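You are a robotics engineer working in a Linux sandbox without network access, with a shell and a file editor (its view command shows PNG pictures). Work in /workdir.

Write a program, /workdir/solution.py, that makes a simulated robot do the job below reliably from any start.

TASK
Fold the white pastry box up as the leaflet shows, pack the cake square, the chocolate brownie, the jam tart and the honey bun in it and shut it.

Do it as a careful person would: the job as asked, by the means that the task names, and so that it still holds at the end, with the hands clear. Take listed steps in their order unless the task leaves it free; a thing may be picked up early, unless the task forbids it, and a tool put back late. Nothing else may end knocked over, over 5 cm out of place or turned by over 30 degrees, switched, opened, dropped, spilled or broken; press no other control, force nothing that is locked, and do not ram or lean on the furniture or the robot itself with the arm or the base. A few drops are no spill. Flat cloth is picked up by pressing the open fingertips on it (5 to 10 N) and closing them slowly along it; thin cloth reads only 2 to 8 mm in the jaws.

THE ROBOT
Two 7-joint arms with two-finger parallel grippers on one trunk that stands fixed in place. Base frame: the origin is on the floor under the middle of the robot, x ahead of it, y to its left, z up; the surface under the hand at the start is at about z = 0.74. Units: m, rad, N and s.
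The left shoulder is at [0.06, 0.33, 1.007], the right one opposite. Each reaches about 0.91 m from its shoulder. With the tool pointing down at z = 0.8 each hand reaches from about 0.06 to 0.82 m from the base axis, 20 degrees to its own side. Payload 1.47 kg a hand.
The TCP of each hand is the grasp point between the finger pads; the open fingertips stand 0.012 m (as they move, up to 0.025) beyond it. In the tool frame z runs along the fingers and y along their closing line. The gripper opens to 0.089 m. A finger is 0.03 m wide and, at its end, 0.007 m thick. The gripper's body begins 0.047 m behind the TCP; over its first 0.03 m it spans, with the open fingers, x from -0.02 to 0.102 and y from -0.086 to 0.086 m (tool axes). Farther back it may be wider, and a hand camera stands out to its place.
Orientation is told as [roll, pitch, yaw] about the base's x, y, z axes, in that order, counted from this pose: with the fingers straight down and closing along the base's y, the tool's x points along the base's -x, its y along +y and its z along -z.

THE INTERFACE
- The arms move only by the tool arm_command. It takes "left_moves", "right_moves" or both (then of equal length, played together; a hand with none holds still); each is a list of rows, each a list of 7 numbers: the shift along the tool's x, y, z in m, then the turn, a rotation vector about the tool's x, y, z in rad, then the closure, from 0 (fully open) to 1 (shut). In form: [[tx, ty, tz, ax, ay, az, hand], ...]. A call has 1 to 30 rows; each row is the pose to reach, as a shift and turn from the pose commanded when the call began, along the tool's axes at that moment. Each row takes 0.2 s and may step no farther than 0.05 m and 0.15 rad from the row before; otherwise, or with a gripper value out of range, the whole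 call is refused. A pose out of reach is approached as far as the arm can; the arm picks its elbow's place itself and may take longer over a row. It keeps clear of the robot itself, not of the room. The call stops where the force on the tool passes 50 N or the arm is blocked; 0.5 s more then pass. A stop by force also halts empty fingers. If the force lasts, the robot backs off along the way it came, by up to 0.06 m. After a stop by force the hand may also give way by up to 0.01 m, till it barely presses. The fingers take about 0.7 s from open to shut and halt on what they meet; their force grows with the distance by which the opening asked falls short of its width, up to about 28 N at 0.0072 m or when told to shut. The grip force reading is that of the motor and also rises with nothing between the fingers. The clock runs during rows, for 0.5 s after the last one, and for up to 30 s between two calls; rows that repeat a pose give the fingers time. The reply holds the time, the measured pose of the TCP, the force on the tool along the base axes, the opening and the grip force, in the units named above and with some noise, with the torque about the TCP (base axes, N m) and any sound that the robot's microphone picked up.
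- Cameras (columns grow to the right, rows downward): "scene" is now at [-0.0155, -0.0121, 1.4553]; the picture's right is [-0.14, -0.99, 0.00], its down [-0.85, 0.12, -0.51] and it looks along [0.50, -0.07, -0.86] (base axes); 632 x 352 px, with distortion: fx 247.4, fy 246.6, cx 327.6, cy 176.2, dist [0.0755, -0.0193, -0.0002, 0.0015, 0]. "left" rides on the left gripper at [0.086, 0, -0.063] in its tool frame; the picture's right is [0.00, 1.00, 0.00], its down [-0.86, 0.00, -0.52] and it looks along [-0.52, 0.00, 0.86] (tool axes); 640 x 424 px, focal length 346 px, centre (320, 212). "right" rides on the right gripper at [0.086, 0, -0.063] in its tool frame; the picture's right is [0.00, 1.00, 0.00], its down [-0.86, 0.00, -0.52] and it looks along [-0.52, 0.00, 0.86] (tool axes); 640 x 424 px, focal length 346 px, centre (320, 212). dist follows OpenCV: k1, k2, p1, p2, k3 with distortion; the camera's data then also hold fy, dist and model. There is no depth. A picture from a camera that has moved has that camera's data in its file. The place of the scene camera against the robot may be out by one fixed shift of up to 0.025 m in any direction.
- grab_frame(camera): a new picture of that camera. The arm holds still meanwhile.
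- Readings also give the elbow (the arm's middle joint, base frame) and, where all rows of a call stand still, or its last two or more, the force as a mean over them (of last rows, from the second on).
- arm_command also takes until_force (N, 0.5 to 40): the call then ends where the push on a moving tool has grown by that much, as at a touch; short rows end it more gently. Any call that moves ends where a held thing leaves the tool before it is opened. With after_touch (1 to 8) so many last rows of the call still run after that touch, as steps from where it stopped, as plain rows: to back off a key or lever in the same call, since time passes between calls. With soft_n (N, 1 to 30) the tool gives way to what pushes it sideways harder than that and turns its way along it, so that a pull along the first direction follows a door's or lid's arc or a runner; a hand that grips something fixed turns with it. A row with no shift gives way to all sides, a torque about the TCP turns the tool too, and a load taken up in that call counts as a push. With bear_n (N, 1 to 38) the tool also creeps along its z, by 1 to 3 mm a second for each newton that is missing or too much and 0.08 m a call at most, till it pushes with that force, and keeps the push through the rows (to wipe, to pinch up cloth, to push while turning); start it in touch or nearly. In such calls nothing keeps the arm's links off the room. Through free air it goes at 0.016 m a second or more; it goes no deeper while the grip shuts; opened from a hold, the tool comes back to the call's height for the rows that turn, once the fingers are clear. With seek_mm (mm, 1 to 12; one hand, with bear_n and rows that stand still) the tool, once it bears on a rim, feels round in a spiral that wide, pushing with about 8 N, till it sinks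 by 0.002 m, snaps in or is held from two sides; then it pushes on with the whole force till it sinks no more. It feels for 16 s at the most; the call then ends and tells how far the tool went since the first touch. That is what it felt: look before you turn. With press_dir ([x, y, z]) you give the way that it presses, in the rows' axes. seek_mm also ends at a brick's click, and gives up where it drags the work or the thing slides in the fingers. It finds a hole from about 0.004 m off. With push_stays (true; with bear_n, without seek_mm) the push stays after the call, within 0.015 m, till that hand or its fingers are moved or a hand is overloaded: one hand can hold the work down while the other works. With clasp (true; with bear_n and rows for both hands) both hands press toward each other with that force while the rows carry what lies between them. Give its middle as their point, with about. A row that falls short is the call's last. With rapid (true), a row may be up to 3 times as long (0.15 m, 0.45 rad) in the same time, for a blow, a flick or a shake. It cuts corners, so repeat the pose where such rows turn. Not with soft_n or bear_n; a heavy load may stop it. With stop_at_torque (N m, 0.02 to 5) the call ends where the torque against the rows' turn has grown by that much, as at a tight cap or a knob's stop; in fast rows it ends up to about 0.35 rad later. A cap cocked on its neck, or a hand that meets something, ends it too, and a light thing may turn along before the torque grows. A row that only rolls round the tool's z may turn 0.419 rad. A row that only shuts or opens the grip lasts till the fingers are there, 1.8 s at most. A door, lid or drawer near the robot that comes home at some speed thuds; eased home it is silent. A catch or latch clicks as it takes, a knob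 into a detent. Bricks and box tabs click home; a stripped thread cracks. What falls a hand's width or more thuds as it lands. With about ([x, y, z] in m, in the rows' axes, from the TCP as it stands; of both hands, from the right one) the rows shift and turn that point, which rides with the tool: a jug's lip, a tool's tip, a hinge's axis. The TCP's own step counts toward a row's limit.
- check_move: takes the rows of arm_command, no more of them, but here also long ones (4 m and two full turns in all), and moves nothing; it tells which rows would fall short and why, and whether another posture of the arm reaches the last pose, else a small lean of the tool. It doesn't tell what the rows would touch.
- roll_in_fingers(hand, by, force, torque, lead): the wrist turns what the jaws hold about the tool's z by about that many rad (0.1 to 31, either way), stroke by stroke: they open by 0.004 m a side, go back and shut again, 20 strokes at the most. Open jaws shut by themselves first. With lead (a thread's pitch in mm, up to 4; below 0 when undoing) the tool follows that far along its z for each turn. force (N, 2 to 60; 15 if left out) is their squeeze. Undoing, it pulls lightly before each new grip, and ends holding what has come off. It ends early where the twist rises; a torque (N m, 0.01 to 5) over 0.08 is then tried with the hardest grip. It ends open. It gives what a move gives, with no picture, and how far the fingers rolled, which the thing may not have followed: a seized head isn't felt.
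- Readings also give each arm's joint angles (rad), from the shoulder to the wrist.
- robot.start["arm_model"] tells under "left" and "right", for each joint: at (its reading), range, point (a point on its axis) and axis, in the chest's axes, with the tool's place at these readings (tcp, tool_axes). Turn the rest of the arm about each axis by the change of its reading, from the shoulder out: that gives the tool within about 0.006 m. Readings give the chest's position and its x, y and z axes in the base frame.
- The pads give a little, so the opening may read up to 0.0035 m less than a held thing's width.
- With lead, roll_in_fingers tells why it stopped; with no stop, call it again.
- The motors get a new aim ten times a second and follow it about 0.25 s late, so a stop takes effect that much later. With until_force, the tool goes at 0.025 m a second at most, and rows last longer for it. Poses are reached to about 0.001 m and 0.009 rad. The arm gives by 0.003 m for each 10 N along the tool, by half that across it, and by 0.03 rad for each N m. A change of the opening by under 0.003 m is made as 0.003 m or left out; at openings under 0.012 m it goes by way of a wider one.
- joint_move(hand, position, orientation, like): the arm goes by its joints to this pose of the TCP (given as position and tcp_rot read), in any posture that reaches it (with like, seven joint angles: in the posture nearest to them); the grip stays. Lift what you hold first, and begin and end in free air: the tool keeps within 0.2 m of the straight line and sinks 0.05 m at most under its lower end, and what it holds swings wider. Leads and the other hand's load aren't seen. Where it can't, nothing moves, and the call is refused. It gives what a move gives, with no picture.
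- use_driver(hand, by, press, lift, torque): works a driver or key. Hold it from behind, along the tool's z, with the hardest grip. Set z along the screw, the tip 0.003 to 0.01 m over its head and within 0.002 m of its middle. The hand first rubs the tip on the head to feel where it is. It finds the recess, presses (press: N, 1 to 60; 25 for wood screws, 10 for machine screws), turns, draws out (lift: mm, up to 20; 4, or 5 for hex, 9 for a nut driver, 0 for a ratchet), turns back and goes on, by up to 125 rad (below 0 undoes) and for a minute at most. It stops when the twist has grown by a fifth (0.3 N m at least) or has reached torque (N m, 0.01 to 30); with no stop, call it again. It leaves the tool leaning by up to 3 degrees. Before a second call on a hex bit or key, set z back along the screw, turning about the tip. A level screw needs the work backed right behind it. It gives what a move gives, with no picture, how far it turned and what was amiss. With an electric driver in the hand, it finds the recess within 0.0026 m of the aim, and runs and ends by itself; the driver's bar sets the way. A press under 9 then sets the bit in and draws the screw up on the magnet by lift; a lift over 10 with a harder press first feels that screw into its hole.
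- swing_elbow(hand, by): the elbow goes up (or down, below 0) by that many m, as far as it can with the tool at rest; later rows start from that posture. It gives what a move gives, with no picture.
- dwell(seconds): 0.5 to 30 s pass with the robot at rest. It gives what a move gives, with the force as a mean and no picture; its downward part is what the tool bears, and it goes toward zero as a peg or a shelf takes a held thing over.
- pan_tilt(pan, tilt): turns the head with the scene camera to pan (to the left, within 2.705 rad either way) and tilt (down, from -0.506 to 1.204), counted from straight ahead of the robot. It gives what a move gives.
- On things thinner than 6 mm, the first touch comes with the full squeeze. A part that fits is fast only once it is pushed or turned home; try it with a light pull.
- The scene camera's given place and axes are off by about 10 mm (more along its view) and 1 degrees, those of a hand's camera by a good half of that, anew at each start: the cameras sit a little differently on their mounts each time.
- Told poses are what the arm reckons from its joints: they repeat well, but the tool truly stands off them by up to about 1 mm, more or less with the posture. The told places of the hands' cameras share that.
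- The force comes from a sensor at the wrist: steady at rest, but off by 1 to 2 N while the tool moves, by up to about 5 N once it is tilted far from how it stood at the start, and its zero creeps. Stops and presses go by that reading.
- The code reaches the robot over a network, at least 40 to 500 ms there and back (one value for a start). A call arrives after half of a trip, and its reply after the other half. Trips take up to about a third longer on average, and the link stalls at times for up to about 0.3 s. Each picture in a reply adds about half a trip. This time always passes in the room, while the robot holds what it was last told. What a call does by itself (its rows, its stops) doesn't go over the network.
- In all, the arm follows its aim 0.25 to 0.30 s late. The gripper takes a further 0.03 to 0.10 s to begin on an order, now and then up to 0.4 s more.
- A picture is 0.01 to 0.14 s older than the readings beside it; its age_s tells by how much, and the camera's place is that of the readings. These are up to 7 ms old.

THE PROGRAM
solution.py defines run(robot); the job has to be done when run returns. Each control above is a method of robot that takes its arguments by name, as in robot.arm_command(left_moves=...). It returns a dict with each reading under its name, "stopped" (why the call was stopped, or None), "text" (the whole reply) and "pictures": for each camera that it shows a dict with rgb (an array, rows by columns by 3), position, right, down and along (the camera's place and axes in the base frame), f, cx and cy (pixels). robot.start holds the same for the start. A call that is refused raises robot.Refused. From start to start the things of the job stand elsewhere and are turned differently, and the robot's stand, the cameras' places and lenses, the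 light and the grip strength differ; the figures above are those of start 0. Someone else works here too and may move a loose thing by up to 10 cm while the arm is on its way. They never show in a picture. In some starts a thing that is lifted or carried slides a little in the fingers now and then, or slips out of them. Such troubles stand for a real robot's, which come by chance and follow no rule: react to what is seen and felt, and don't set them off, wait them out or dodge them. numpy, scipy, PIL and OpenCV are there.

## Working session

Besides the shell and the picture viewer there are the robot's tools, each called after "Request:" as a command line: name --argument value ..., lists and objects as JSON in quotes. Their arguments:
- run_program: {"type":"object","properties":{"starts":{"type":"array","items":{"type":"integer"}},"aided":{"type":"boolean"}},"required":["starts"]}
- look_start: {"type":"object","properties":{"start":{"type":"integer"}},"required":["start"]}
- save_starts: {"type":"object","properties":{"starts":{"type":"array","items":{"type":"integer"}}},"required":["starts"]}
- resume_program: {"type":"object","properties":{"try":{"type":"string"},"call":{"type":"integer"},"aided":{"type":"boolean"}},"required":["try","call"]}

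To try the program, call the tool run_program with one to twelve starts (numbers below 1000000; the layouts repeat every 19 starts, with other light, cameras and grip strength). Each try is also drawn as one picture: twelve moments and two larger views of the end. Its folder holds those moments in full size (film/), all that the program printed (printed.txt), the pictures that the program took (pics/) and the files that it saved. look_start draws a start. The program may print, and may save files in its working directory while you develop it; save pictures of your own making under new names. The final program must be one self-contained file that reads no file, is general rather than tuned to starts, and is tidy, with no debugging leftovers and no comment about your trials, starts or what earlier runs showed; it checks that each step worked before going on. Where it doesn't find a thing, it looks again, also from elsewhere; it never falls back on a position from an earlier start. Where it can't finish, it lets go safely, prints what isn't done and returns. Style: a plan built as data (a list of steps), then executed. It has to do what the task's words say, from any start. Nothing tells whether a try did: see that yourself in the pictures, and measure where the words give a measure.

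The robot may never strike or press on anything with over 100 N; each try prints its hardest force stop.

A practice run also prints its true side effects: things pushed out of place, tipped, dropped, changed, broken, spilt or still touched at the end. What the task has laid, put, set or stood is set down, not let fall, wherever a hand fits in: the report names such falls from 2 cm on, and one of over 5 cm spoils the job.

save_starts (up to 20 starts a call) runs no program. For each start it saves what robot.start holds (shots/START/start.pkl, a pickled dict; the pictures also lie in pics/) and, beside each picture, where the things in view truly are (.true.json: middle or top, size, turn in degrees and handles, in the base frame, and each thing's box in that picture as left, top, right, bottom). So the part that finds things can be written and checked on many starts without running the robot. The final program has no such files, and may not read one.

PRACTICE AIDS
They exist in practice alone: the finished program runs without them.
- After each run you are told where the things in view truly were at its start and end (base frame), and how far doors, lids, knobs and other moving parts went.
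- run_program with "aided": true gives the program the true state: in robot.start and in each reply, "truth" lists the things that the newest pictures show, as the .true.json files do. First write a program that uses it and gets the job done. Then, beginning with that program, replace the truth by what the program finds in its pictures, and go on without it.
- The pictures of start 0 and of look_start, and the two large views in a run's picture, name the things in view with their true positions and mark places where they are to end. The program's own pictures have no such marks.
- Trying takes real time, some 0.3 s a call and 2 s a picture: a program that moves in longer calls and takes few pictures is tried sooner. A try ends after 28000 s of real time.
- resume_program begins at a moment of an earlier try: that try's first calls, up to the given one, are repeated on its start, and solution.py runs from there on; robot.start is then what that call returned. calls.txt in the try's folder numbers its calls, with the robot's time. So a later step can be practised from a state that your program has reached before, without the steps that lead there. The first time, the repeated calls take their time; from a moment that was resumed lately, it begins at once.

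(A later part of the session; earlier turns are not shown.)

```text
truly, at the start (base frame, m): white pastry box middle [0.439, -0.166, 0.741], turned 164.0 degrees; cake square middle [0.362, 0.241, 0.752], turned 145.0 degrees; white pastry box inside top [0.439, -0.167, 0.743], turned 164.0 degrees; chocolate brownie middle [0.438, 0.163, 0.751], turned -160.0 degrees; jam tart middle [0.544, 0.113, 0.75], turned -88.0 degrees; honey bun middle [0.319, 0.035, 0.752], turned 121.0 degrees; folded yellow t-shirt middle [0.41, 0.401, 0.77], turned -89.0 degrees; folded pink t-shirt middle [0.416, 0.406, 0.75], turned -91.0 degrees; t-shirt leaflet middle [0.739, 0.3, 0.873], turned -90.0 degrees; white pastry box inner wall middle [0.486, -0.006, 0.741], turned to 0.0 degrees (shut 90.0, open 0.0); white pastry box right side middle [0.337, -0.136, 0.741], turned to 0.0 degrees (shut 90.0, open 0.0); white pastry box right front ear middle [0.369, -0.028, 0.741], turned to -0.0 degrees (shut 90.0, open 0.0); white pastry box front wall middle [0.47, -0.059, 0.741], turned to -0.0 degrees (shut 90.0, open 0.0); white pastry box wall top middle [0.478, -0.032, 0.741], turned to -0.0 degrees (shut 90.0, open 0.0); white pastry box right back ear middle [0.307, -0.243, 0.741], turned to 0.0 degrees (shut 90.0, open 0.0); white pastry box back wall middle [0.408, -0.273, 0.741], turned to -0.0 degrees (shut 90.0, open 0.0)
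truly, at the end (base frame, m): white pastry box inside top [0.421, 0.001, 0.743], turned -179.0 degrees; white pastry box wall top middle [0.42, 0.086, 0.791], turned to 90.0 degrees (shut 90.0, open 0.0); white pastry box lid middle [0.421, -0.004, 0.789], turned to 93.2 degrees (shut 90.0, open 0.0); white pastry box inner wall middle [0.42, 0.082, 0.766], turned to 89.2 degrees (shut 90.0, open 0.0); white pastry box front wall middle [0.42, 0.09, 0.766], turned to 89.4 degrees (shut 90.0, open 0.0); white pastry box right lid wing middle [0.345, -0.003, 0.77], turned to 91.7 degrees (shut 90.0, open 0.0); white pastry box left lid wing middle [0.498, 0.0, 0.77], turned to 91.5 degrees (shut 90.0, open 0.0); white pastry box right side middle [0.34, 0.002, 0.766], turned to 91.1 degrees (shut 90.0, open 0.0); white pastry box left side middle [0.502, 0.004, 0.766], turned to 89.9 degrees (shut 90.0, open 0.0); white pastry box back wall middle [0.422, -0.085, 0.766], turned to 87.5 degrees (shut 90.0, open 0.0); box leaflet middle [0.701, -0.24, 0.873], turned -86.0 degrees; folded yellow t-shirt middle [0.41, 0.401, 0.77], turned -89.0 degrees; folded pink t-shirt middle [0.416, 0.406, 0.75], turned -91.0 degrees; t-shirt leaflet middle [0.739, 0.3, 0.873], turned -90.0 degrees
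truly, parts that move: white pastry box inner wall turns from 90 (shut) to 0 (open) degrees: 0 at the start, -0.2 to 110.3 on the way, 89.2 at the end; white pastry box right side turns from 90 (shut) to 0 (open) degrees: 0 at the start, 0 to 137.1 on the way, 91.1 at the end; white pastry box right front ear turns from 90 (shut) to 0 (open) degrees: -0 at the start, -3.5 to 172 on the way, 89.6 at the end; white pastry box front wall turns from 90 (shut) to 0 (open) degrees: -0 at the start, -0 to 94.6 on the way, 89.4 at the end; white pastry box wall top turns from 90 (shut) to 0 (open) degrees: -0 at the start, -0 to 98.2 on the way, 90 at the end; white pastry box right back ear turns from 90 (shut) to 0 (open) degrees: 0 at the start, -4 to 172 on the way, 89.5 at the end; white pastry box back wall turns from 90 (shut) to 0 (open) degrees: -0 at the start, -0 to 91.3 on the way, 87.5 at the end; white pastry box lid turns from 90 (shut) to 0 (open) degrees: 0 at the start, -5.7 to 93.2 on the way, 93.2 at the end

start 173: the program ran to its end; ended at 651 s after 287 calls; force stops 0; side effects: none; picture: runs/105_start173/film.png
truly, at the start (base frame, m): white pastry box middle [0.454, -0.206, 0.741], turned 171.0 degrees; cake square middle [0.641, 0.042, 0.752], turned 146.0 degrees; white pastry box inside top [0.454, -0.208, 0.743], turned 171.0 degrees; chocolate brownie middle [0.492, 0.086, 0.751], turned 179.0 degrees; jam tart middle [0.361, 0.242, 0.75], turned -45.0 degrees; honey bun middle [0.342, 0.079, 0.752], turned 29.0 degrees; t-shirt leaflet middle [0.739, 0.3, 0.873], turned -90.0 degrees; white pastry box back wall middle [0.436, -0.316, 0.741], turned to -0.0 degrees (shut 90.0, open 0.0); white pastry box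 left back ear middle [0.541, -0.333, 0.741], turned to 0.0 degrees (shut 90.0, open 0.0); white pastry box left side middle [0.559, -0.223, 0.741], turned to 0.0 degrees (shut 90.0, open 0.0); white pastry box right back ear middle [0.332, -0.298, 0.741], turned to 0.0 degrees (shut 90.0, open 0.0); white pastry box right side middle [0.35, -0.188, 0.741], turned to 0.0 degrees (shut 90.0, open 0.0); box leaflet middle [0.696, -0.241, 0.873], turned -95.0 degrees; white pastry box lid middle [0.419, -0.42, 0.741], turned to 0.0 degrees (shut 90.0, open 0.0); white pastry box front wall middle [0.473, -0.096, 0.741], turned to -0.0 degrees (shut 90.0, open 0.0); white pastry box left lid wing middle [0.513, -0.439, 0.741], turned to 0.0 degrees (shut 90.0, open 0.0)
truly, at the end (base frame, m): white pastry box inside top [0.418, 0.002, 0.743], turned 180.0 degrees; white pastry box wall top middle [0.419, 0.088, 0.79], turned to 91.2 degrees (shut 90.0, open 0.0); white pastry box lid middle [0.418, -0.003, 0.79], turned to 93.2 degrees (shut 90.0, open 0.0); white pastry box lid flap middle [0.419, 0.079, 0.769], turned to 86.5 degrees (shut 90.0, open 0.0); white pastry box inner wall middle [0.419, 0.084, 0.766], turned to 88.0 degrees (shut 90.0, open 0.0); white pastry box front wall middle [0.419, 0.091, 0.766], turned to 89.4 degrees (shut 90.0, open 0.0); white pastry box right lid wing middle [0.342, 0.0, 0.771], turned to 91.8 degrees (shut 90.0, open 0.0); white pastry box left lid wing middle [0.495, 0.0, 0.771], turned to 91.6 degrees (shut 90.0, open 0.0); white pastry box right side middle [0.337, 0.004, 0.766], turned to 90.7 degrees (shut 90.0, open 0.0); white pastry box left side middle [0.5, 0.004, 0.766], turned to 90.6 degrees (shut 90.0, open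 0.0); white pastry box back wall middle [0.418, -0.084, 0.766], turned to 87.5 degrees (shut 90.0, open 0.0); box leaflet middle [0.696, -0.241, 0.873], turned -95.0 degrees; folded yellow t-shirt middle [0.41, 0.401, 0.77], turned -89.0 degrees; folded pink t-shirt middle [0.416, 0.407, 0.75], turned -91.0 degrees; t-shirt leaflet middle [0.739, 0.3, 0.873], turned -90.0 degrees
truly, parts that move: white pastry box back wall turns from 90 (shut) to 0 (open) degrees: -0 at the start, -0 to 90.6 on the way, 87.5 at the end; white pastry box left back ear turns from 90 (shut) to 0 (open) degrees: 0 at the start, -12.1 to 172 on the way, 89.7 at the end; white pastry box left side turns from 90 (shut) to 0 (open) degrees: 0 at the start, 0 to 140.4 on the way, 90.6 at the end; white pastry box right back ear turns from 90 (shut) to 0 (open) degrees: 0 at the start, -5.1 to 172 on the way, 89.8 at the end; white pastry box right side turns from 90 (shut) to 0 (open) degrees: 0 at the start, 0 to 137.2 on the way, 90.7 at the end; white pastry box lid turns from 90 (shut) to 0 (open) degrees: 0 at the start, -2.4 to 93.2 on the way, 93.2 at the end; white pastry box front wall turns from 90 (shut) to 0 (open) degrees: -0 at the start, -0 to 92.1 on the way, 89.4 at the end; white pastry box left lid wing turns from 90 (shut) to 0 (open) degrees: 0 at the start, 0 to 172 on the way, 91.6 at the end

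start 174: the program ran to its end; ended at 682 s after 301 calls; force stops 0; side effects: none; picture: runs/105_start174/film.png
truly, at the start (base frame, m): white pastry box middle [0.426, -0.116, 0.741], turned 166.0 degrees; cake square middle [0.445, 0.227, 0.752], turned 149.0 degrees; white pastry box inside top [0.426, -0.118, 0.743], turned 166.0 degrees; chocolate brownie middle [0.33, 0.243, 0.751], turned -156.0 degrees; jam tart middle [0.348, 0.153, 0.75], turned -22.0 degrees; honey bun middle [0.578, 0.166, 0.752], turned 25.0 degrees; folded yellow t-shirt middle [0.41, 0.451, 0.77], turned -89.0 degrees; folded pink t-shirt middle [0.416, 0.457, 0.75], turned -91.0 degrees; t-shirt leaflet middle [0.739, 0.35, 0.873], turned -90.0 degrees; white pastry box back wall middle [0.4, -0.224, 0.741], turned to -0.0 degrees (shut 90.0, open 0.0); white pastry box left side middle [0.53, -0.141, 0.741], turned to 0.0 degrees (shut 90.0, open 0.0); white pastry box left back ear middle [0.503, -0.248, 0.741], turned to 0.0 degrees (shut 90.0, open 0.0); white pastry box right side middle [0.323, -0.091, 0.741], turned to 0.0 degrees (shut 90.0, open 0.0); white pastry box front wall middle [0.453, -0.008, 0.741], turned to -0.0 degrees (shut 90.0, open 0.0); white pastry box right back ear middle [0.297, -0.199, 0.741], turned to 0.0 degrees (shut 90.0, open 0.0); box leaflet middle [0.691, -0.234, 0.873], turned -93.0 degrees
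truly, at the end (base frame, m): white pastry box inside top [0.42, 0.003, 0.743], turned -179.0 degrees; white pastry box wall top middle [0.419, 0.088, 0.791], turned to 88.8 degrees (shut 90.0, open 0.0); white pastry box lid middle [0.42, -0.002, 0.789], turned to 93.4 degrees (shut 90.0, open 0.0); white pastry box lid flap middle [0.42, 0.08, 0.768], turned to 86.3 degrees (shut 90.0, open 0.0); white pastry box inner wall middle [0.42, 0.084, 0.766], turned to 90.4 degrees (shut 90.0, open 0.0); white pastry box front wall middle [0.419, 0.092, 0.766], turned to 89.4 degrees (shut 90.0, open 0.0); white pastry box left lid wing middle [0.497, 0.001, 0.77], turned to 91.8 degrees (shut 90.0, open 0.0); white pastry box right lid wing middle [0.344, 0.0, 0.77], turned to 92.2 degrees (shut 90.0, open 0.0); white pastry box left side middle [0.502, 0.005, 0.766], turned to 89.8 degrees (shut 90.0, open 0.0); white pastry box right side middle [0.339, 0.004, 0.766], turned to 91.4 degrees (shut 90.0, open 0.0); white pastry box back wall middle [0.421, -0.083, 0.766], turned to 87.5 degrees (shut 90.0, open 0.0); box leaflet middle [0.691, -0.234, 0.873], turned -93.0 degrees
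truly, parts that move: white pastry box back wall turns from 90 (shut) to 0 (open) degrees: -0 at the start, -0.5 to 90.5 on the way, 87.5 at the end; white pastry box left side turns from 90 (shut) to 0 (open) degrees: 0 at the start, 0 to 141.4 on the way, 89.8 at the end; white pastry box left back ear turns from 90 (shut) to 0 (open) degrees: 0 at the start, -14.1 to 172 on the way, 89.4 at the end; white pastry box right side turns from 90 (shut) to 0 (open) degrees: 0 at the start, 0 to 137 on the way, 91.4 at the end; white pastry box front wall turns from 90 (shut) to 0 (open) degrees: -0 at the start, -0 to 94.9 on the way, 89.4 at the end; white pastry box right back ear turns from 90 (shut) to 0 (open) degrees: 0 at the start, -4.6 to 172 on the way, 89.5 at the end; white pastry box lid turns from 90 (shut) to 0 (open) degrees: 0 at the start, -2 to 93.4 on the way, 93.4 at the end; white pastry box inner wall turns from 90 (shut) to 0 (open) degrees: 0 at the start, -0.5 to 110.2 on the way, 90.4 at the end

start 175: the program ran to its end; ended at 704 s after 316 calls; force stops 1, the hardest at 50 N; side effects: none; picture: runs/105_start175/film.png
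truly, at the start (base frame, m): white pastry box middle [0.393, -0.148, 0.741], turned 168.0 degrees; cake square middle [0.411, 0.146, 0.752], turned -46.0 degrees; white pastry box inside top [0.393, -0.15, 0.743], turned 168.0 degrees; chocolate brownie middle [0.524, 0.178, 0.751], turned -121.0 degrees; jam tart middle [0.329, 0.177, 0.75], turned 115.0 degrees; honey bun middle [0.257, 0.083, 0.752], turned 36.0 degrees; white pastry box left side middle [0.497, -0.171, 0.741], turned to 0.0 degrees (shut 90.0, open 0.0); box leaflet middle [0.66, -0.187, 0.873], turned -91.0 degrees; white pastry box front wall middle [0.417, -0.039, 0.741], turned to -0.0 degrees (shut 90.0, open 0.0); white pastry box left front ear middle [0.521, -0.061, 0.741], turned to -0.0 degrees (shut 90.0, open 0.0); white pastry box wall top middle [0.423, -0.012, 0.741], turned to -0.0 degrees (shut 90.0, open 0.0); white pastry box inner wall middle [0.429, 0.015, 0.741], turned to 0.0 degrees (shut 90.0, open 0.0); white pastry box back wall middle [0.369, -0.257, 0.741], turned to -0.0 degrees (shut 90.0, open 0.0); white pastry box right side middle [0.289, -0.125, 0.741], turned to 0.0 degrees (shut 90.0, open 0.0); white pastry box left back ear middle [0.473, -0.279, 0.741], turned to 0.0 degrees (shut 90.0, open 0.0); white pastry box right front ear middle [0.314, -0.015, 0.741], turned to -0.0 degrees (shut 90.0, open 0.0)
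truly, at the end (base frame, m): white pastry box inside top [0.421, 0.003, 0.743], turned 180.0 degrees; white pastry box wall top middle [0.421, 0.089, 0.79], turned to 90.8 degrees (shut 90.0, open 0.0); white pastry box lid middle [0.421, -0.002, 0.789], turned to 93.5 degrees (shut 90.0, open 0.0); white pastry box lid flap middle [0.421, 0.08, 0.768], turned to 86.2 degrees (shut 90.0, open 0.0); white pastry box inner wall middle [0.421, 0.085, 0.766], turned to 88.4 degrees (shut 90.0, open 0.0); white pastry box front wall middle [0.421, 0.092, 0.766], turned to 89.4 degrees (shut 90.0, open 0.0); white pastry box right lid wing middle [0.344, 0.001, 0.77], turned to 92.0 degrees (shut 90.0, open 0.0); white pastry box left lid wing middle [0.497, 0.0, 0.77], turned to 91.6 degrees (shut 90.0, open 0.0); white pastry box right side middle [0.34, 0.005, 0.766], turned to 91.4 degrees (shut 90.0, open 0.0); white pastry box left side middle [0.502, 0.005, 0.766], turned to 90.3 degrees (shut 90.0, open 0.0); white pastry box back wall middle [0.42, -0.083, 0.766], turned to 87.5 degrees (shut 90.0, open 0.0); box leaflet middle [0.66, -0.187, 0.873], turned -91.0 degrees; t-shirt leaflet middle [0.689, 0.35, 0.873], turned -90.0 degrees
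truly, parts that move: white pastry box left side turns from 90 (shut) to 0 (open) degrees: 0 at the start, 0 to 140.5 on the way, 90.3 at the end; white pastry box front wall turns from 90 (shut) to 0 (open) degrees: -0 at the start, -0 to 94.4 on the way, 89.4 at the end; white pastry box left front ear turns from 90 (shut) to 0 (open) degrees: -0 at the start, -12.4 to 172 on the way, 89.6 at the end; white pastry box wall top turns from 90 (shut) to 0 (open) degrees: -0 at the start, -0 to 98.5 on the way, 90.8 at the end; white pastry box inner wall turns from 90 (shut) to 0 (open) degrees: 0 at the start, 0 to 110.3 on the way, 88.4 at the end; white pastry box back wall turns from 90 (shut) to 0 (open) degrees: -0 at the start, -0.3 to 90.9 on the way, 87.5 at the end; white pastry box right side turns from 90 (shut) to 0 (open) degrees: 0 at the start, 0 to 137 on the way, 91.4 at the end; white pastry box left back ear turns from 90 (shut) to 0 (open) degrees: 0 at the start, -12.4 to 172 on the way, 89.5 at the end

start 176: the program ran to its end; ended at 611 s after 286 calls; force stops 0; side effects: none; picture: runs/105_start176/film.png
truly, at the start (base frame, m): white pastry box middle [0.375, -0.214, 0.741], turned 179.0 degrees; cake square middle [0.36, 0.121, 0.752], turned 99.0 degrees; white pastry box inside top [0.375, -0.215, 0.743], turned 179.0 degrees; chocolate brownie middle [0.517, 0.07, 0.751], turned -48.0 degrees; jam tart middle [0.524, 0.187, 0.75], turned -27.0 degrees; honey bun middle [0.266, 0.071, 0.752], turned -99.0 degrees; t-shirt leaflet middle [0.689, 0.25, 0.873], turned -90.0 degrees; white pastry box left front ear middle [0.483, -0.103, 0.741], turned to -0.0 degrees (shut 90.0, open 0.0); white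 pastry box front wall middle [0.377, -0.102, 0.741], turned to -0.0 degrees (shut 90.0, open 0.0); white pastry box left side middle [0.482, -0.216, 0.741], turned to 0.0 degrees (shut 90.0, open 0.0); white pastry box wall top middle [0.378, -0.074, 0.741], turned to -0.0 degrees (shut 90.0, open 0.0); white pastry box inner wall middle [0.378, -0.047, 0.741], turned to 0.0 degrees (shut 90.0, open 0.0); box leaflet middle [0.656, -0.287, 0.873], turned -94.0 degrees; white pastry box right front ear middle [0.271, -0.099, 0.741], turned to -0.0 degrees (shut 90.0, open 0.0); white pastry box right side middle [0.269, -0.212, 0.741], turned to 0.0 degrees (shut 90.0, open 0.0); folded yellow t-shirt middle [0.36, 0.351, 0.77], turned -89.0 degrees
truly, at the end (base frame, m): white pastry box inside top [0.423, 0.002, 0.743], turned -179.0 degrees; white pastry box wall top middle [0.422, 0.087, 0.79], turned to 90.7 degrees (shut 90.0, open 0.0); white pastry box lid middle [0.423, -0.004, 0.789], turned to 93.2 degrees (shut 90.0, open 0.0); white pastry box lid flap middle [0.422, 0.078, 0.768], turned to 86.5 degrees (shut 90.0, open 0.0); white pastry box inner wall middle [0.422, 0.083, 0.766], turned to 88.5 degrees (shut 90.0, open 0.0); white pastry box front wall middle [0.422, 0.09, 0.766], turned to 89.4 degrees (shut 90.0, open 0.0); white pastry box left lid wing middle [0.499, 0.0, 0.77], turned to 91.1 degrees (shut 90.0, open 0.0); white pastry box right lid wing middle [0.346, -0.002, 0.77], turned to 91.5 degrees (shut 90.0, open 0.0); white pastry box right side middle [0.342, 0.002, 0.766], turned to 91.2 degrees (shut 90.0, open 0.0); white pastry box left side middle [0.504, 0.004, 0.766], turned to 90.2 degrees (shut 90.0, open 0.0); white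 pastry box back wall middle [0.424, -0.084, 0.766], turned to 87.5 degrees (shut 90.0, open 0.0); box leaflet middle [0.656, -0.287, 0.873], turned -94.0 degrees; t-shirt leaflet middle [0.689, 0.25, 0.873], turned -90.0 degrees; folded yellow t-shirt middle [0.36, 0.351, 0.77], turned -89.0 degrees; folded pink t-shirt middle [0.366, 0.357, 0.75], turned -91.0 degrees
truly, parts that move: white pastry box left front ear turns from 90 (shut) to 0 (open) degrees: -0 at the start, -13.3 to 172 on the way, 89.6 at the end; white pastry box front wall turns from 90 (shut) to 0 (open) degrees: -0 at the start, -0 to 93.6 on the way, 89.4 at the end; white pastry box left side turns from 90 (shut) to 0 (open) degrees: 0 at the start, 0 to 141 on the way, 90.2 at the end; white pastry box wall top turns from 90 (shut) to 0 (open) degrees: -0 at the start, -0 to 98.3 on the way, 90.7 at the end; white pastry box inner wall turns from 90 (shut) to 0 (open) degrees: 0 at the start, 0 to 110.2 on the way, 88.5 at the end; white pastry box right front ear turns from 90 (shut) to 0 (open) degrees: -0 at the start, -3.7 to 172 on the way, 89.6 at the end; white pastry box right side turns from 90 (shut) to 0 (open) degrees: 0 at the start, 0 to 137.3 on the way, 91.2 at the end; white pastry box left back ear turns from 90 (shut) to 0 (open) degrees: 0 at the start, -13.3 to 172 on the way, 89.6 at the end

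start 177: the program ran to its end; ended at 689 s after 297 calls; force stops 0; side effects: none; picture: runs/105_start177/film.png
truly, at the start (base frame, m): white pastry box middle [0.318, -0.004, 0.741], turned 175.0 degrees; cake square middle [0.493, 0.188, 0.752], turned -11.0 degrees; white pastry box inside top [0.318, -0.005, 0.743], turned 175.0 degrees; chocolate brownie middle [0.542, 0.287, 0.751], turned 87.0 degrees; jam tart middle [0.471, 0.282, 0.75], turned -1.0 degrees; honey bun middle [0.364, 0.293, 0.752], turned -9.0 degrees; white pastry box left front ear middle [0.434, 0.098, 0.741], turned to -0.0 degrees (shut 90.0, open 0.0); white pastry box left side middle [0.424, -0.014, 0.741], turned to -0.0 degrees (shut 90.0, open 0.0); white pastry box front wall middle [0.328, 0.107, 0.741], turned to -0.0 degrees (shut 90.0, open 0.0); white pastry box wall top middle [0.331, 0.135, 0.741], turned to -0.0 degrees (shut 90.0, open 0.0); white pastry box left back ear middle [0.413, -0.124, 0.741], turned to 0.0 degrees (shut 90.0, open 0.0); white pastry box inner wall middle [0.334, 0.162, 0.741], turned to 0.0 degrees (shut 90.0, open 0.0); box leaflet middle [0.599, -0.194, 0.873], turned -98.0 degrees; folded yellow t-shirt middle [0.36, 0.501, 0.77], turned -89.0 degrees; folded pink t-shirt middle [0.366, 0.506, 0.75], turned -91.0 degrees; white pastry box back wall middle [0.307, -0.114, 0.741], turned to -0.0 degrees (shut 90.0, open 0.0)
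truly, at the end (base frame, m): white pastry box inside top [0.369, 0.003, 0.743], turned 180.0 degrees; white pastry box wall top middle [0.37, 0.088, 0.79], turned to 91.1 degrees (shut 90.0, open 0.0); white pastry box lid middle [0.369, -0.003, 0.79], turned to 93.2 degrees (shut 90.0, open 0.0); white pastry box lid flap middle [0.37, 0.079, 0.769], turned to 86.5 degrees (shut 90.0, open 0.0); white pastry box inner wall middle [0.37, 0.084, 0.766], turned to 88.0 degrees (shut 90.0, open 0.0); white pastry box front wall middle [0.37, 0.091, 0.766], turned to 89.4 degrees (shut 90.0, open 0.0); white pastry box right lid wing middle [0.293, 0.0, 0.77], turned to 92.4 degrees (shut 90.0, open 0.0); white pastry box left lid wing middle [0.446, 0.0, 0.771], turned to 91.9 degrees (shut 90.0, open 0.0); white pastry box right side middle [0.289, 0.005, 0.766], turned to 91.4 degrees (shut 90.0, open 0.0); white pastry box left side middle [0.451, 0.004, 0.766], turned to 90.6 degrees (shut 90.0, open 0.0); white pastry box back wall middle [0.369, -0.083, 0.766], turned to 87.5 degrees (shut 90.0, open 0.0); box leaflet middle [0.602, -0.194, 0.873], turned -97.0 degrees
truly, parts that move: white pastry box left front ear turns from 90 (shut) to 0 (open) degrees: -0 at the start, -12 to 172 on the way, 89.6 at the end; white pastry box left side turns from 90 (shut) to 0 (open) degrees: -0 at the start, -0 to 140.4 on the way, 90.6 at the end; white pastry box front wall turns from 90 (shut) to 0 (open) degrees: -0 at the start, -0 to 93.3 on the way, 89.4 at the end; white pastry box wall top turns from 90 (shut) to 0 (open) degrees: -0 at the start, -0 to 98.6 on the way, 91.1 at the end; white pastry box left back ear turns from 90 (shut) to 0 (open) degrees: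 0 at the start, -12 to 172 on the way, 89.5 at the end; white pastry box inner wall turns from 90 (shut) to 0 (open) degrees: 0 at the start, 0 to 108.6 on the way, 88 at the end; white pastry box back wall turns from 90 (shut) to 0 (open) degrees: -0 at the start, -0 to 90.6 on the way, 87.5 at the end; white pastry box left lid wing turns from 90 (shut) to 0 (open) degrees: 0 at the start, 0 to 172 on the way, 91.9 at the end

start 178: the program ran to its end; ended at 632 s after 294 calls; force stops 0; side effects: none; picture: runs/105_start178/film.png
truly, at the start (base frame, m): white pastry box middle [0.52, -0.183, 0.741], turned 169.0 degrees; cake square middle [0.488, 0.128, 0.752], turned 4.0 degrees; white pastry box inside top [0.52, -0.185, 0.743], turned 169.0 degrees; chocolate brownie middle [0.372, 0.099, 0.751], turned -98.0 degrees; jam tart middle [0.594, 0.082, 0.75], turned 118.0 degrees; honey bun middle [0.348, -0.048, 0.752], turned 18.0 degrees; white pastry box back wall middle [0.499, -0.293, 0.741], turned to -0.0 degrees (shut 90.0, open 0.0); white pastry box right back ear middle [0.395, -0.272, 0.741], turned to 0.0 degrees (shut 90.0, open 0.0); folded yellow t-shirt middle [0.46, 0.351, 0.77], turned -89.0 degrees; white pastry box lid middle [0.478, -0.397, 0.741], turned to 0.0 degrees (shut 90.0, open 0.0); white pastry box left back ear middle [0.603, -0.313, 0.741], turned to 0.0 degrees (shut 90.0, open 0.0); white pastry box right side middle [0.416, -0.163, 0.741], turned to 0.0 degrees (shut 90.0, open 0.0); white pastry box right lid wing middle [0.383, -0.381, 0.741], turned to 0.0 degrees (shut 90.0, open 0.0); folded pink t-shirt middle [0.466, 0.357, 0.75], turned -91.0 degrees; white pastry box left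 side middle [0.624, -0.204, 0.741], turned to 0.0 degrees (shut 90.0, open 0.0); white pastry box left lid wing middle [0.572, -0.418, 0.741], turned to 0.0 degrees (shut 90.0, open 0.0)
truly, at the end (base frame, m): white pastry box inside top [0.422, 0.002, 0.743], turned 180.0 degrees; white pastry box wall top middle [0.423, 0.087, 0.79], turned to 90.8 degrees (shut 90.0, open 0.0); white pastry box lid middle [0.422, -0.003, 0.79], turned to 93.2 degrees (shut 90.0, open 0.0); white pastry box lid flap middle [0.423, 0.079, 0.769], turned to 86.5 degrees (shut 90.0, open 0.0); white pastry box inner wall middle [0.423, 0.084, 0.766], turned to 88.3 degrees (shut 90.0, open 0.0); white pastry box front wall middle [0.423, 0.091, 0.766], turned to 89.4 degrees (shut 90.0, open 0.0); white pastry box right lid wing middle [0.346, 0.0, 0.77], turned to 91.8 degrees (shut 90.0, open 0.0); white pastry box left lid wing middle [0.499, 0.0, 0.77], turned to 91.3 degrees (shut 90.0, open 0.0); white pastry box right side middle [0.341, 0.004, 0.766], turned to 91.3 degrees (shut 90.0, open 0.0); white pastry box left side middle [0.504, 0.004, 0.766], turned to 90.5 degrees (shut 90.0, open 0.0); white pastry box back wall middle [0.422, -0.084, 0.766], turned to 87.5 degrees (shut 90.0, open 0.0); folded yellow t-shirt middle [0.46, 0.351, 0.77], turned -89.0 degrees; folded pink t-shirt middle [0.466, 0.357, 0.75], turned -91.0 degrees; box leaflet middle [0.749, -0.304, 0.873], turned -95.0 degrees; t-shirt leaflet middle [0.789, 0.25, 0.873], turned -90.0 degrees
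truly, parts that move: white pastry box back wall turns from 90 (shut) to 0 (open) degrees: -0 at the start, -1.3 to 91 on the way, 87.5 at the end; white pastry box right back ear turns from 90 (shut) to 0 (open) degrees: 0 at the start, -4.7 to 172 on the way, 89.5 at the end; white pastry box lid turns from 90 (shut) to 0 (open) degrees: 0 at the start, -2.1 to 93.2 on the way, 93.2 at the end; white pastry box left back ear turns from 90 (shut) to 0 (open) degrees: 0 at the start, -13.8 to 172 on the way, 89.5 at the end; white pastry box right side turns from 90 (shut) to 0 (open) degrees: 0 at the start, 0 to 137 on the way, 91.3 at the end; white pastry box right lid wing turns from 90 (shut) to 0 (open) degrees: 0 at the start, 0 to 172 on the way, 91.8 at the end; white pastry box left side turns from 90 (shut) to 0 (open) degrees: 0 at the start, 0 to 141.2 on the way, 90.5 at the end; white pastry box left lid wing turns from 90 (shut) to 0 (open) degrees: 0 at the start, 0 to 172 on the way, 91.3 at the end

start 179: the program ran to its end; ended at 573 s after 285 calls; force stops 0; side effects: none; picture: runs/105_start179/film.png
truly, at the start (base frame, m): white pastry box middle [0.368, -0.248, 0.741], turned 177.0 degrees; cake square middle [0.525, 0.1, 0.752], turned 12.0 degrees; white pastry box inside top [0.368, -0.249, 0.743], turned 177.0 degrees; chocolate brownie middle [0.486, 0.001, 0.751], turned -114.0 degrees; jam tart middle [0.541, 0.197, 0.75], turned -64.0 degrees; honey bun middle [0.401, 0.108, 0.752], turned 76.0 degrees; white pastry box left side middle [0.474, -0.254, 0.741], turned to 0.0 degrees (shut 90.0, open 0.0); white pastry box back wall middle [0.361, -0.359, 0.741], turned to -0.0 degrees (shut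 90.0, open 0.0); white pastry box left back ear middle [0.467, -0.365, 0.741], turned to 0.0 degrees (shut 90.0, open 0.0); white pastry box front wall middle [0.375, -0.137, 0.741], turned to -0.0 degrees (shut 90.0, open 0.0); white pastry box left front ear middle [0.481, -0.142, 0.741], turned to -0.0 degrees (shut 90.0, open 0.0); white pastry box right side middle [0.262, -0.242, 0.741], turned to -0.0 degrees (shut 90.0, open 0.0); white pastry box wall top middle [0.376, -0.109, 0.741], turned to -0.0 degrees (shut 90.0, open 0.0); white pastry box right back ear middle [0.256, -0.352, 0.741], turned to 0.0 degrees (shut 90.0, open 0.0); white pastry box inner wall middle [0.378, -0.081, 0.741], turned to 0.0 degrees (shut 90.0, open 0.0); white pastry box right front ear middle [0.269, -0.129, 0.741], turned to -0.0 degrees (shut 90.0, open 0.0)
truly, at the end (base frame, m): white pastry box inside top [0.421, 0.004, 0.743], turned -180.0 degrees; white pastry box lid middle [0.421, -0.002, 0.79], turned to 93.0 degrees (shut 90.0, open 0.0); white pastry box wall top middle [0.42, 0.089, 0.79], turned to 90.6 degrees (shut 90.0, open 0.0); white pastry box lid flap middle [0.42, 0.081, 0.769], turned to 86.7 degrees (shut 90.0, open 0.0); white pastry box inner wall middle [0.42, 0.085, 0.766], turned to 88.6 degrees (shut 90.0, open 0.0); white pastry box front wall middle [0.42, 0.092, 0.766], turned to 89.4 degrees (shut 90.0, open 0.0); white pastry box left lid wing middle [0.497, 0.002, 0.771], turned to 90.6 degrees (shut 90.0, open 0.0); white pastry box right lid wing middle [0.344, 0.001, 0.771], turned to 90.6 degrees (shut 90.0, open 0.0); white pastry box left side middle [0.502, 0.006, 0.766], turned to 90.6 degrees (shut 90.0, open 0.0); white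 pastry box right side middle [0.34, 0.005, 0.766], turned to 91.2 degrees (shut 90.0, open 0.0); white pastry box back wall middle [0.421, -0.082, 0.766], turned to 87.4 degrees (shut 90.0, open 0.0); folded yellow t-shirt middle [0.41, 0.351, 0.77], turned -89.0 degrees; folded pink t-shirt middle [0.416, 0.357, 0.75], turned -91.0 degrees; t-shirt leaflet middle [0.739, 0.25, 0.873], turned -90.0 degrees; box leaflet middle [0.716, -0.327, 0.873], turned -90.0 degrees
truly, parts that move: white pastry box left side turns from 90 (shut) to 0 (open) degrees: 0 at the start, 0 to 141.3 on the way, 90.6 at the end; white pastry box back wall turns from 90 (shut) to 0 (open) degrees: -0 at the start, -0 to 90.6 on the way, 87.4 at the end; white pastry box left back ear turns from 90 (shut) to 0 (open) degrees: 0 at the start, -13.9 to 172 on the way, 89.5 at the end; white pastry box front wall turns from 90 (shut) to 0 (open) degrees: -0 at the start, -0 to 93.3 on the way, 89.4 at the end; white pastry box left front ear turns from 90 (shut) to 0 (open) degrees: -0 at the start, -13.9 to 172 on the way, 89.6 at the end; white pastry box right side turns from 90 (shut) to 0 (open) degrees: -0 at the start, -0 to 136.8 on the way, 91.2 at the end; white pastry box wall top turns from 90 (shut) to 0 (open) degrees: -0 at the start, -0 to 97.8 on the way, 90.6 at the end; white pastry box right back ear turns from 90 (shut) to 0 (open) degrees: 0 at the start, -4.8 to 172 on the way, 89.5 at the end

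start 180: the program ran to its end; ended at 618 s after 289 calls; force stops 0; side effects: none; picture: runs/105_start180/film.png
truly, at the start (base frame, m): white pastry box middle [0.443, -0.153, 0.741], turned 154.0 degrees; cake square middle [0.426, 0.114, 0.752], turned 160.0 degrees; white pastry box inside top [0.442, -0.154, 0.743], turned 154.0 degrees; chocolate brownie middle [0.449, 0.207, 0.751], turned 43.0 degrees; jam tart middle [0.313, 0.032, 0.75], turned 109.0 degrees; honey bun middle [0.332, 0.239, 0.752], turned 159.0 degrees; folded yellow t-shirt middle [0.41, 0.401, 0.77], turned -89.0 degrees; t-shirt leaflet middle [0.739, 0.3, 0.873], turned -90.0 degrees; white pastry box back wall middle [0.395, -0.253, 0.741], turned to -0.0 degrees (shut 90.0, open 0.0); white pastry box right side middle [0.347, -0.107, 0.741], turned to 0.0 degrees (shut 90.0, open 0.0); folded pink t-shirt middle [0.416, 0.407, 0.75], turned -91.0 degrees; white pastry box left side middle [0.538, -0.199, 0.741], turned to 0.0 degrees (shut 90.0, open 0.0); white pastry box right back ear middle [0.299, -0.207, 0.741], turned to 0.0 degrees (shut 90.0, open 0.0); white pastry box left back ear middle [0.491, -0.299, 0.741], turned to 0.0 degrees (shut 90.0, open 0.0); white pastry box inner wall middle [0.514, -0.003, 0.742], turned to -0.0 degrees (shut 90.0, open 0.0); white pastry box front wall middle [0.49, -0.052, 0.741], turned to 0.0 degrees (shut 90.0, open 0.0)
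truly, at the end (base frame, m): white pastry box inside top [0.42, 0.006, 0.743], turned 180.0 degrees; white pastry box wall top middle [0.421, 0.091, 0.791], turned to 88.0 degrees (shut 90.0, open 0.0); white pastry box lid middle [0.42, 0.001, 0.789], turned to 93.6 degrees (shut 90.0, open 0.0); white pastry box lid flap middle [0.42, 0.083, 0.767], turned to 86.2 degrees (shut 90.0, open 0.0); white pastry box inner wall middle [0.42, 0.088, 0.767], turned to 91.2 degrees (shut 90.0, open 0.0); white pastry box front wall middle [0.421, 0.095, 0.766], turned to 89.4 degrees (shut 90.0, open 0.0); white pastry box left lid wing middle [0.496, 0.003, 0.77], turned to 91.6 degrees (shut 90.0, open 0.0); white pastry box right lid wing middle [0.343, 0.004, 0.77], turned to 91.5 degrees (shut 90.0, open 0.0); white pastry box left side middle [0.501, 0.007, 0.766], turned to 89.9 degrees (shut 90.0, open 0.0); white pastry box right side middle [0.339, 0.008, 0.766], turned to 91.1 degrees (shut 90.0, open 0.0); white pastry box back wall middle [0.419, -0.08, 0.766], turned to 87.5 degrees (shut 90.0, open 0.0); box leaflet middle [0.7, -0.208, 0.873], turned -93.0 degrees; folded yellow t-shirt middle [0.41, 0.401, 0.77], turned -89.0 degrees; folded pink t-shirt middle [0.416, 0.407, 0.75], turned -91.0 degrees; t-shirt leaflet middle [0.739, 0.3, 0.873], turned -90.0 degrees
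truly, parts that move: white pastry box back wall turns from 90 (shut) to 0 (open) degrees: -0 at the start, -0.5 to 91.3 on the way, 87.5 at the end; white pastry box right side turns from 90 (shut) to 0 (open) degrees: 0 at the start, 0 to 137.5 on the way, 91.1 at the end; white pastry box left side turns from 90 (shut) to 0 (open) degrees: 0 at the start, 0 to 141.3 on the way, 89.9 at the end; white pastry box right back ear turns from 90 (shut) to 0 (open) degrees: 0 at the start, -4.9 to 172 on the way, 89.5 at the end; white pastry box left back ear turns from 90 (shut) to 0 (open) degrees: 0 at the start, -13.9 to 172 on the way, 89.4 at the end; white pastry box inner wall turns from 90 (shut) to 0 (open) degrees: -0 at the start, -0 to 110.5 on the way, 91.2 at the end; white pastry box front wall turns from 90 (shut) to 0 (open) degrees: 0 at the start, 0 to 93.2 on the way, 89.4 at the end; white pastry box right front ear turns from 90 (shut) to 0 (open) degrees: -0 at the start, -3.9 to 172 on the way, 89.6 at the end
```

```bash
cd /workdir && wc -c runs/105*/printed.txt && cat runs/105*/printed.txt; python slips.py 105; python ends.py 105; cat ends.py; cat slips.py
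```

```text
0 runs/105_start169/printed.txt
0 runs/105_start170/printed.txt
0 runs/105_start171/printed.txt
0 runs/105_start172/printed.txt
0 runs/105_start173/printed.txt
0 runs/105_start174/printed.txt
0 runs/105_start175/printed.txt
0 runs/105_start176/printed.txt
0 runs/105_start177/printed.txt
0 runs/105_start178/printed.txt
0 runs/105_start179/printed.txt
0 runs/105_start180/printed.txt
0 total
105_start169 24 12313112413112313112313
105_start170 29 1231121413112313112313112313
105_start171 27 12413112313112313112112313
105_start172 36 12212313112413112311311231211212313
105_start173 24 12313112413112313112413
105_start174 24 12313112413112313112413
105_start175 24 12313112513112313112313
105_start176 27 12112313112313112313112313
105_start177 24 12313112413112613112313
105_start178 26 1231311241311241312112313
105_start179 24 12313112413112313112313
105_start180 24 12413112413112313112313
import sys,glob,cv2,numpy as np
T=[]
for d in sorted(glob.glob(f'runs/{sys.argv[1]}_*')):
    P=sorted(glob.glob(d+'/pics/*_left.png'))
    a=cv2.imread(P[-4])[50:330,190:450]; b=cv2.imread(P[-1])[50:330,190:450]
    t=cv2.resize(np.hstack([a,b]),None,fx=0.72,fy=0.72,interpolation=cv2.INTER_AREA); cv2.putText(t,d[-3:],(2,14),0,0.5,(0,255,255),2); T.append(t)
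cv2.imwrite('v/a.png',np.vstack([np.hstack(T[i:i+3]) for i in range(0,len(T),3)]))
import glob,json,os,numpy as np
for d in sorted(glob.glob('runs/'+__import__('sys').argv[1]+'_*')):
    L=[l.split() for l in open(d+'/calls.txt') if l[0].isdigit()]
    k=[l[3] for l in L]
    singles=[i for i in range(1,len(k)-1) if k[i]=='grab_frame' and k[i-1]!='grab_frame' and k[i+1]!='grab_frame' and i>100]
    print(d.split('/')[-1],len(singles),''.join(str(min(9,b-a-1)) for a,b in zip(singles,singles[1:])))
```

View /workdir/v/a.png

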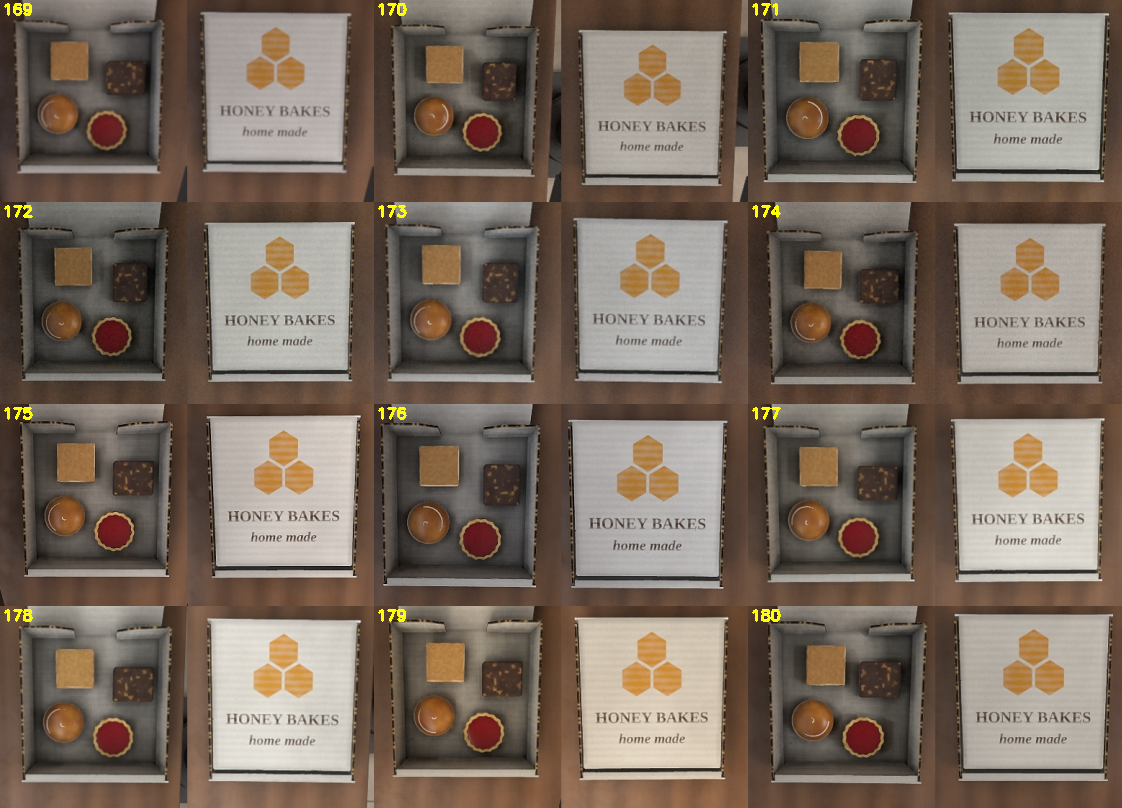

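```bash
cd /workdir && cat sheet2.py; for s in 170 171 172 176 178; do echo == $s; ls runs/105_start$s/pics | grep png | awk -F_ '$1>60' | tr '\n' ' ' | sed 's/_left.png/L/g; s/_right.png/R/g; s/_scene.png/S/g'; echo; done; grep -nE "stop|force" runs/105_start175/calls.txt | cut -c1-220 | head; head -c 600 runs/105_start175/calls.txt
```

```text
import sys,glob,cv2,numpy as np
d=glob.glob(f'/workdir/runs/{sys.argv[1]}*')[0]; L=[]; C=int(sys.argv[2]); w=1280//C; h=w*424//640
for n in sys.argv[3:]:
    im=cv2.imread(glob.glob(f'{d}/pics/{n}*.png')[0]); im=cv2.resize(im,(w,h),interpolation=cv2.INTER_AREA); cv2.putText(im,n,(5,16),0,0.55,(0,255,255),2); L.append(im)
while len(L)%C: L.append(L[0]*0)
cv2.imwrite('v/a.png',np.vstack([np.hstack(L[i:i+C]) for i in range(0,len(L),C)]))
== 170
062L 063R 075L 076R 089L 090R 102L 103R 117L 118R 132L 133R 141L 142R 156L 157R 194L 195R 203L 204R 227L 228R 243L 244R 246L 248L 251L 255L 257L 259L 263L 265L 270L 272L 276L 279L 281L 284L 288L 290L 294L 297L 299L 302L 306L 308L 312L 314L 316L 320L 324L 326L 330L 338L 339R 357L 358R 360L 
== 171
067L 068R 081L 082R 095L 096R 110L 111R 124L 125R 134L 135R 149L 150R 179L 180R 189L 190R 213L 214R 228L 229R 231L 234L 237L 242L 244L 248L 251L 253L 256L 260L 262L 267L 269L 271L 274L 278L 280L 285L 287L 289L 292L 294L 296L 299L 303L 306L 310L 316L 317R 334L 336R 338L 
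== 172
063L 064R 078L 079R 092L 093R 105L 106R 119L 120R 134L 135R 144L 145R 159L 160R 187L 188R 197L 198R 221L 222R 236L 237R 239L 241L 245L 248L 250L 253L 257L 259L 264L 266L 268L 271L 276L 278L 283L 285L 287L 290L 294L 296L 299L 303L 305L 307L 310L 314L 316L 320L 322L 324L 327L 329L 332L 336L 338L 343L 349L 350R 367L 368R 370L 
== 176
061R 074L 075R 088L 089R 103L 104R 117L 118R 127L 128R 143L 144R 173L 174R 183L 184R 207L 208R 223L 224R 226L 228L 231L 234L 236L 239L 243L 245L 249L 252L 254L 257L 261L 263L 268L 270L 272L 275L 279L 281L 285L 288L 290L 293L 297L 299L 303L 310L 311R 328L 329R 331L 
== 178
068L 069R 082L 083R 096L 097R 111L 112R 125L 126R 135L 136R 150L 151R 180L 181R 190L 191R 214L 215R 230L 231R 233L 235L 238L 242L 244L 249L 251L 253L 256L 261L 263L 268L 270L 272L 275L 280L 283L 287L 289L 292L 294L 296L 299L 303L 306L 310L 317L 318R 337L 338R 340L 
1 0.2 s grab_frame
2 9.2 s arm_command
3 10.6 s arm_command
4 10.8 s grab_frame
5 11.2 s grab_frame
6 14.4 s arm_command
7 14.6 s grab_frame
8 15.0 s grab_frame
9 18.4 s arm_command
10 18.7 s grab_frame
11 19.1 s grab_frame
12 22.1 s arm_command
13 22.4 s grab_frame
14 25.2 s arm_command
15 25.4 s grab_frame
16 30.6 s arm_command
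17 30.9 s grab_frame
18 31.2 s grab_frame
19 34.0 s arm_command
20 36.4 s arm_command
21 40.9 s arm_command
22 42.5 s arm_command
23 43.9 s arm_command
24 44.1 s grab_frame
25 44.5 s grab_frame
26 46.4 s arm_command
27 48.1 s arm_command
28 51.5 s arm_command
29 53.1 
```

```bash
cd /workdir && python sheet2.py 105_start172 6 239 241 245 248 250 253 257 259 283 285 287 290 294 296 299 303 305 307 310 314 316 320 322 324 327 329 332 336 338 343 && cp v/a.png v/b172.png && python sheet2.py 105_start170 6 246 248 251 255 257 259 263 265 270 272 276 279 281 284 288 290 294 297 299 302 306 308 312 314 && cp v/a.png v/b170.png
```

```text
(no output)
```

View /workdir/v/b172.png

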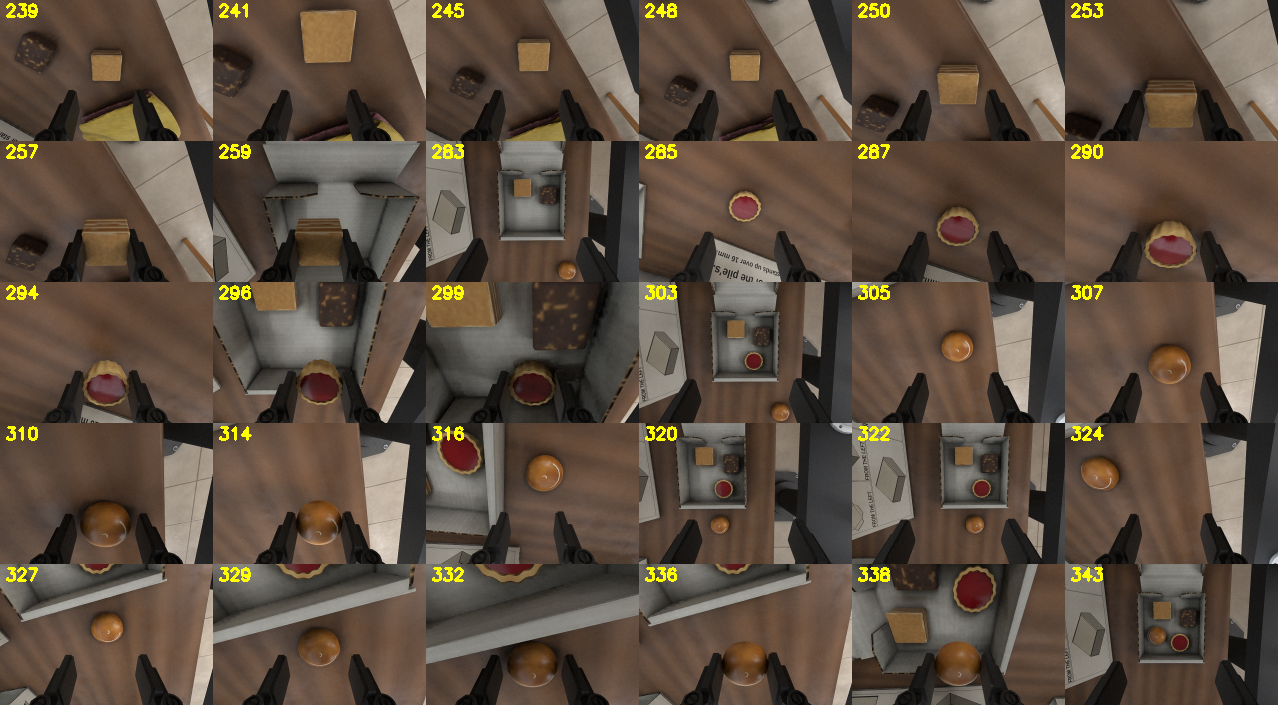

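View /workdir/v/b170.png

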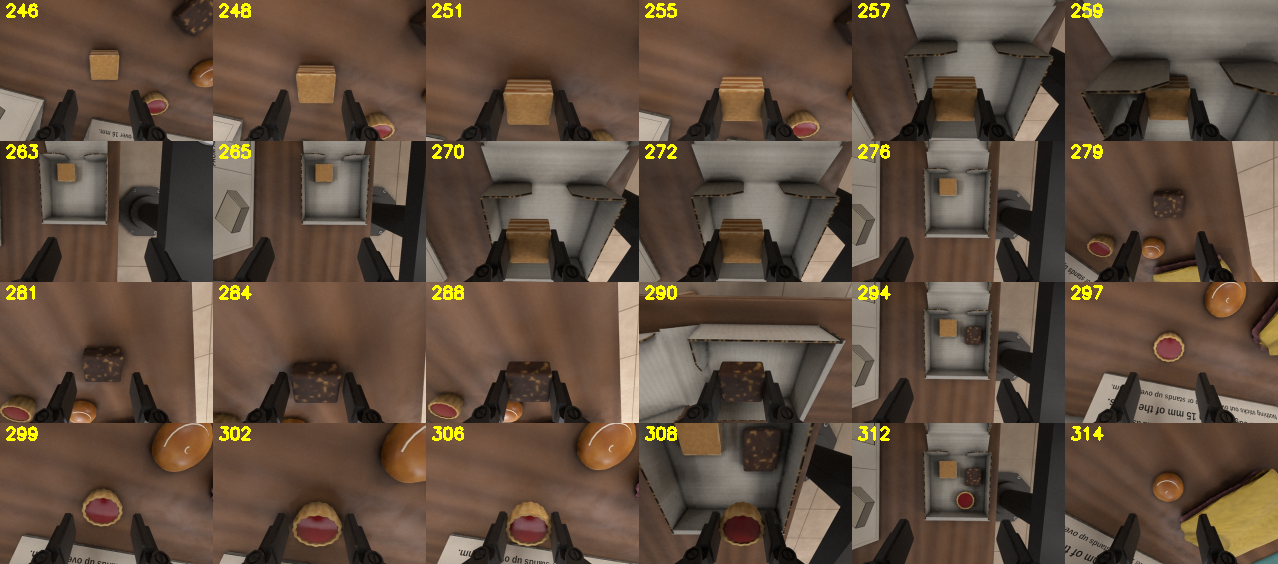

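```bash
cd /workdir && python sheet2.py 105_start171 6 287 289 292 294 296 299 303 306 310 && cp v/a.png v/b1.png && python sheet2.py 105_start176 6 226 228 231 234 236 239 && cp v/a.png v/b2.png && python sheet2.py 105_start178 6 289 292 294 296 299 303 && cp v/a.png v/b3.png && python -c "
import cv2,numpy as np
cv2.imwrite('v/a.png',np.vstack([cv2.imread(f'v/b{i}.png') for i in (1,2,3)]))"; cat segs.py; python segs.py 105
```

```text
import glob,sys
for r in sys.argv[1:]:
  for d in sorted(glob.glob(f'runs/{r}')):
    L=[l.split() for l in open(d+'/calls.txt')]; t=0; segs=[]; cur=[]
    for n,tt,_,k,*_ in L:
        dt=float(tt)-t; t=float(tt)
        if k=='grab_frame':
            if cur: segs.append(cur); cur=[]
        else: cur.append((int(n),f'{dt:.1f}'+('J' if k=='joint_move' else '')))
    print(d)
    for s in segs:
        if len(s)>=7 and 40<s[0][0]<135 and len(s)<22: print('  ',s[0][0],' '.join(x[1] for x in s))
```

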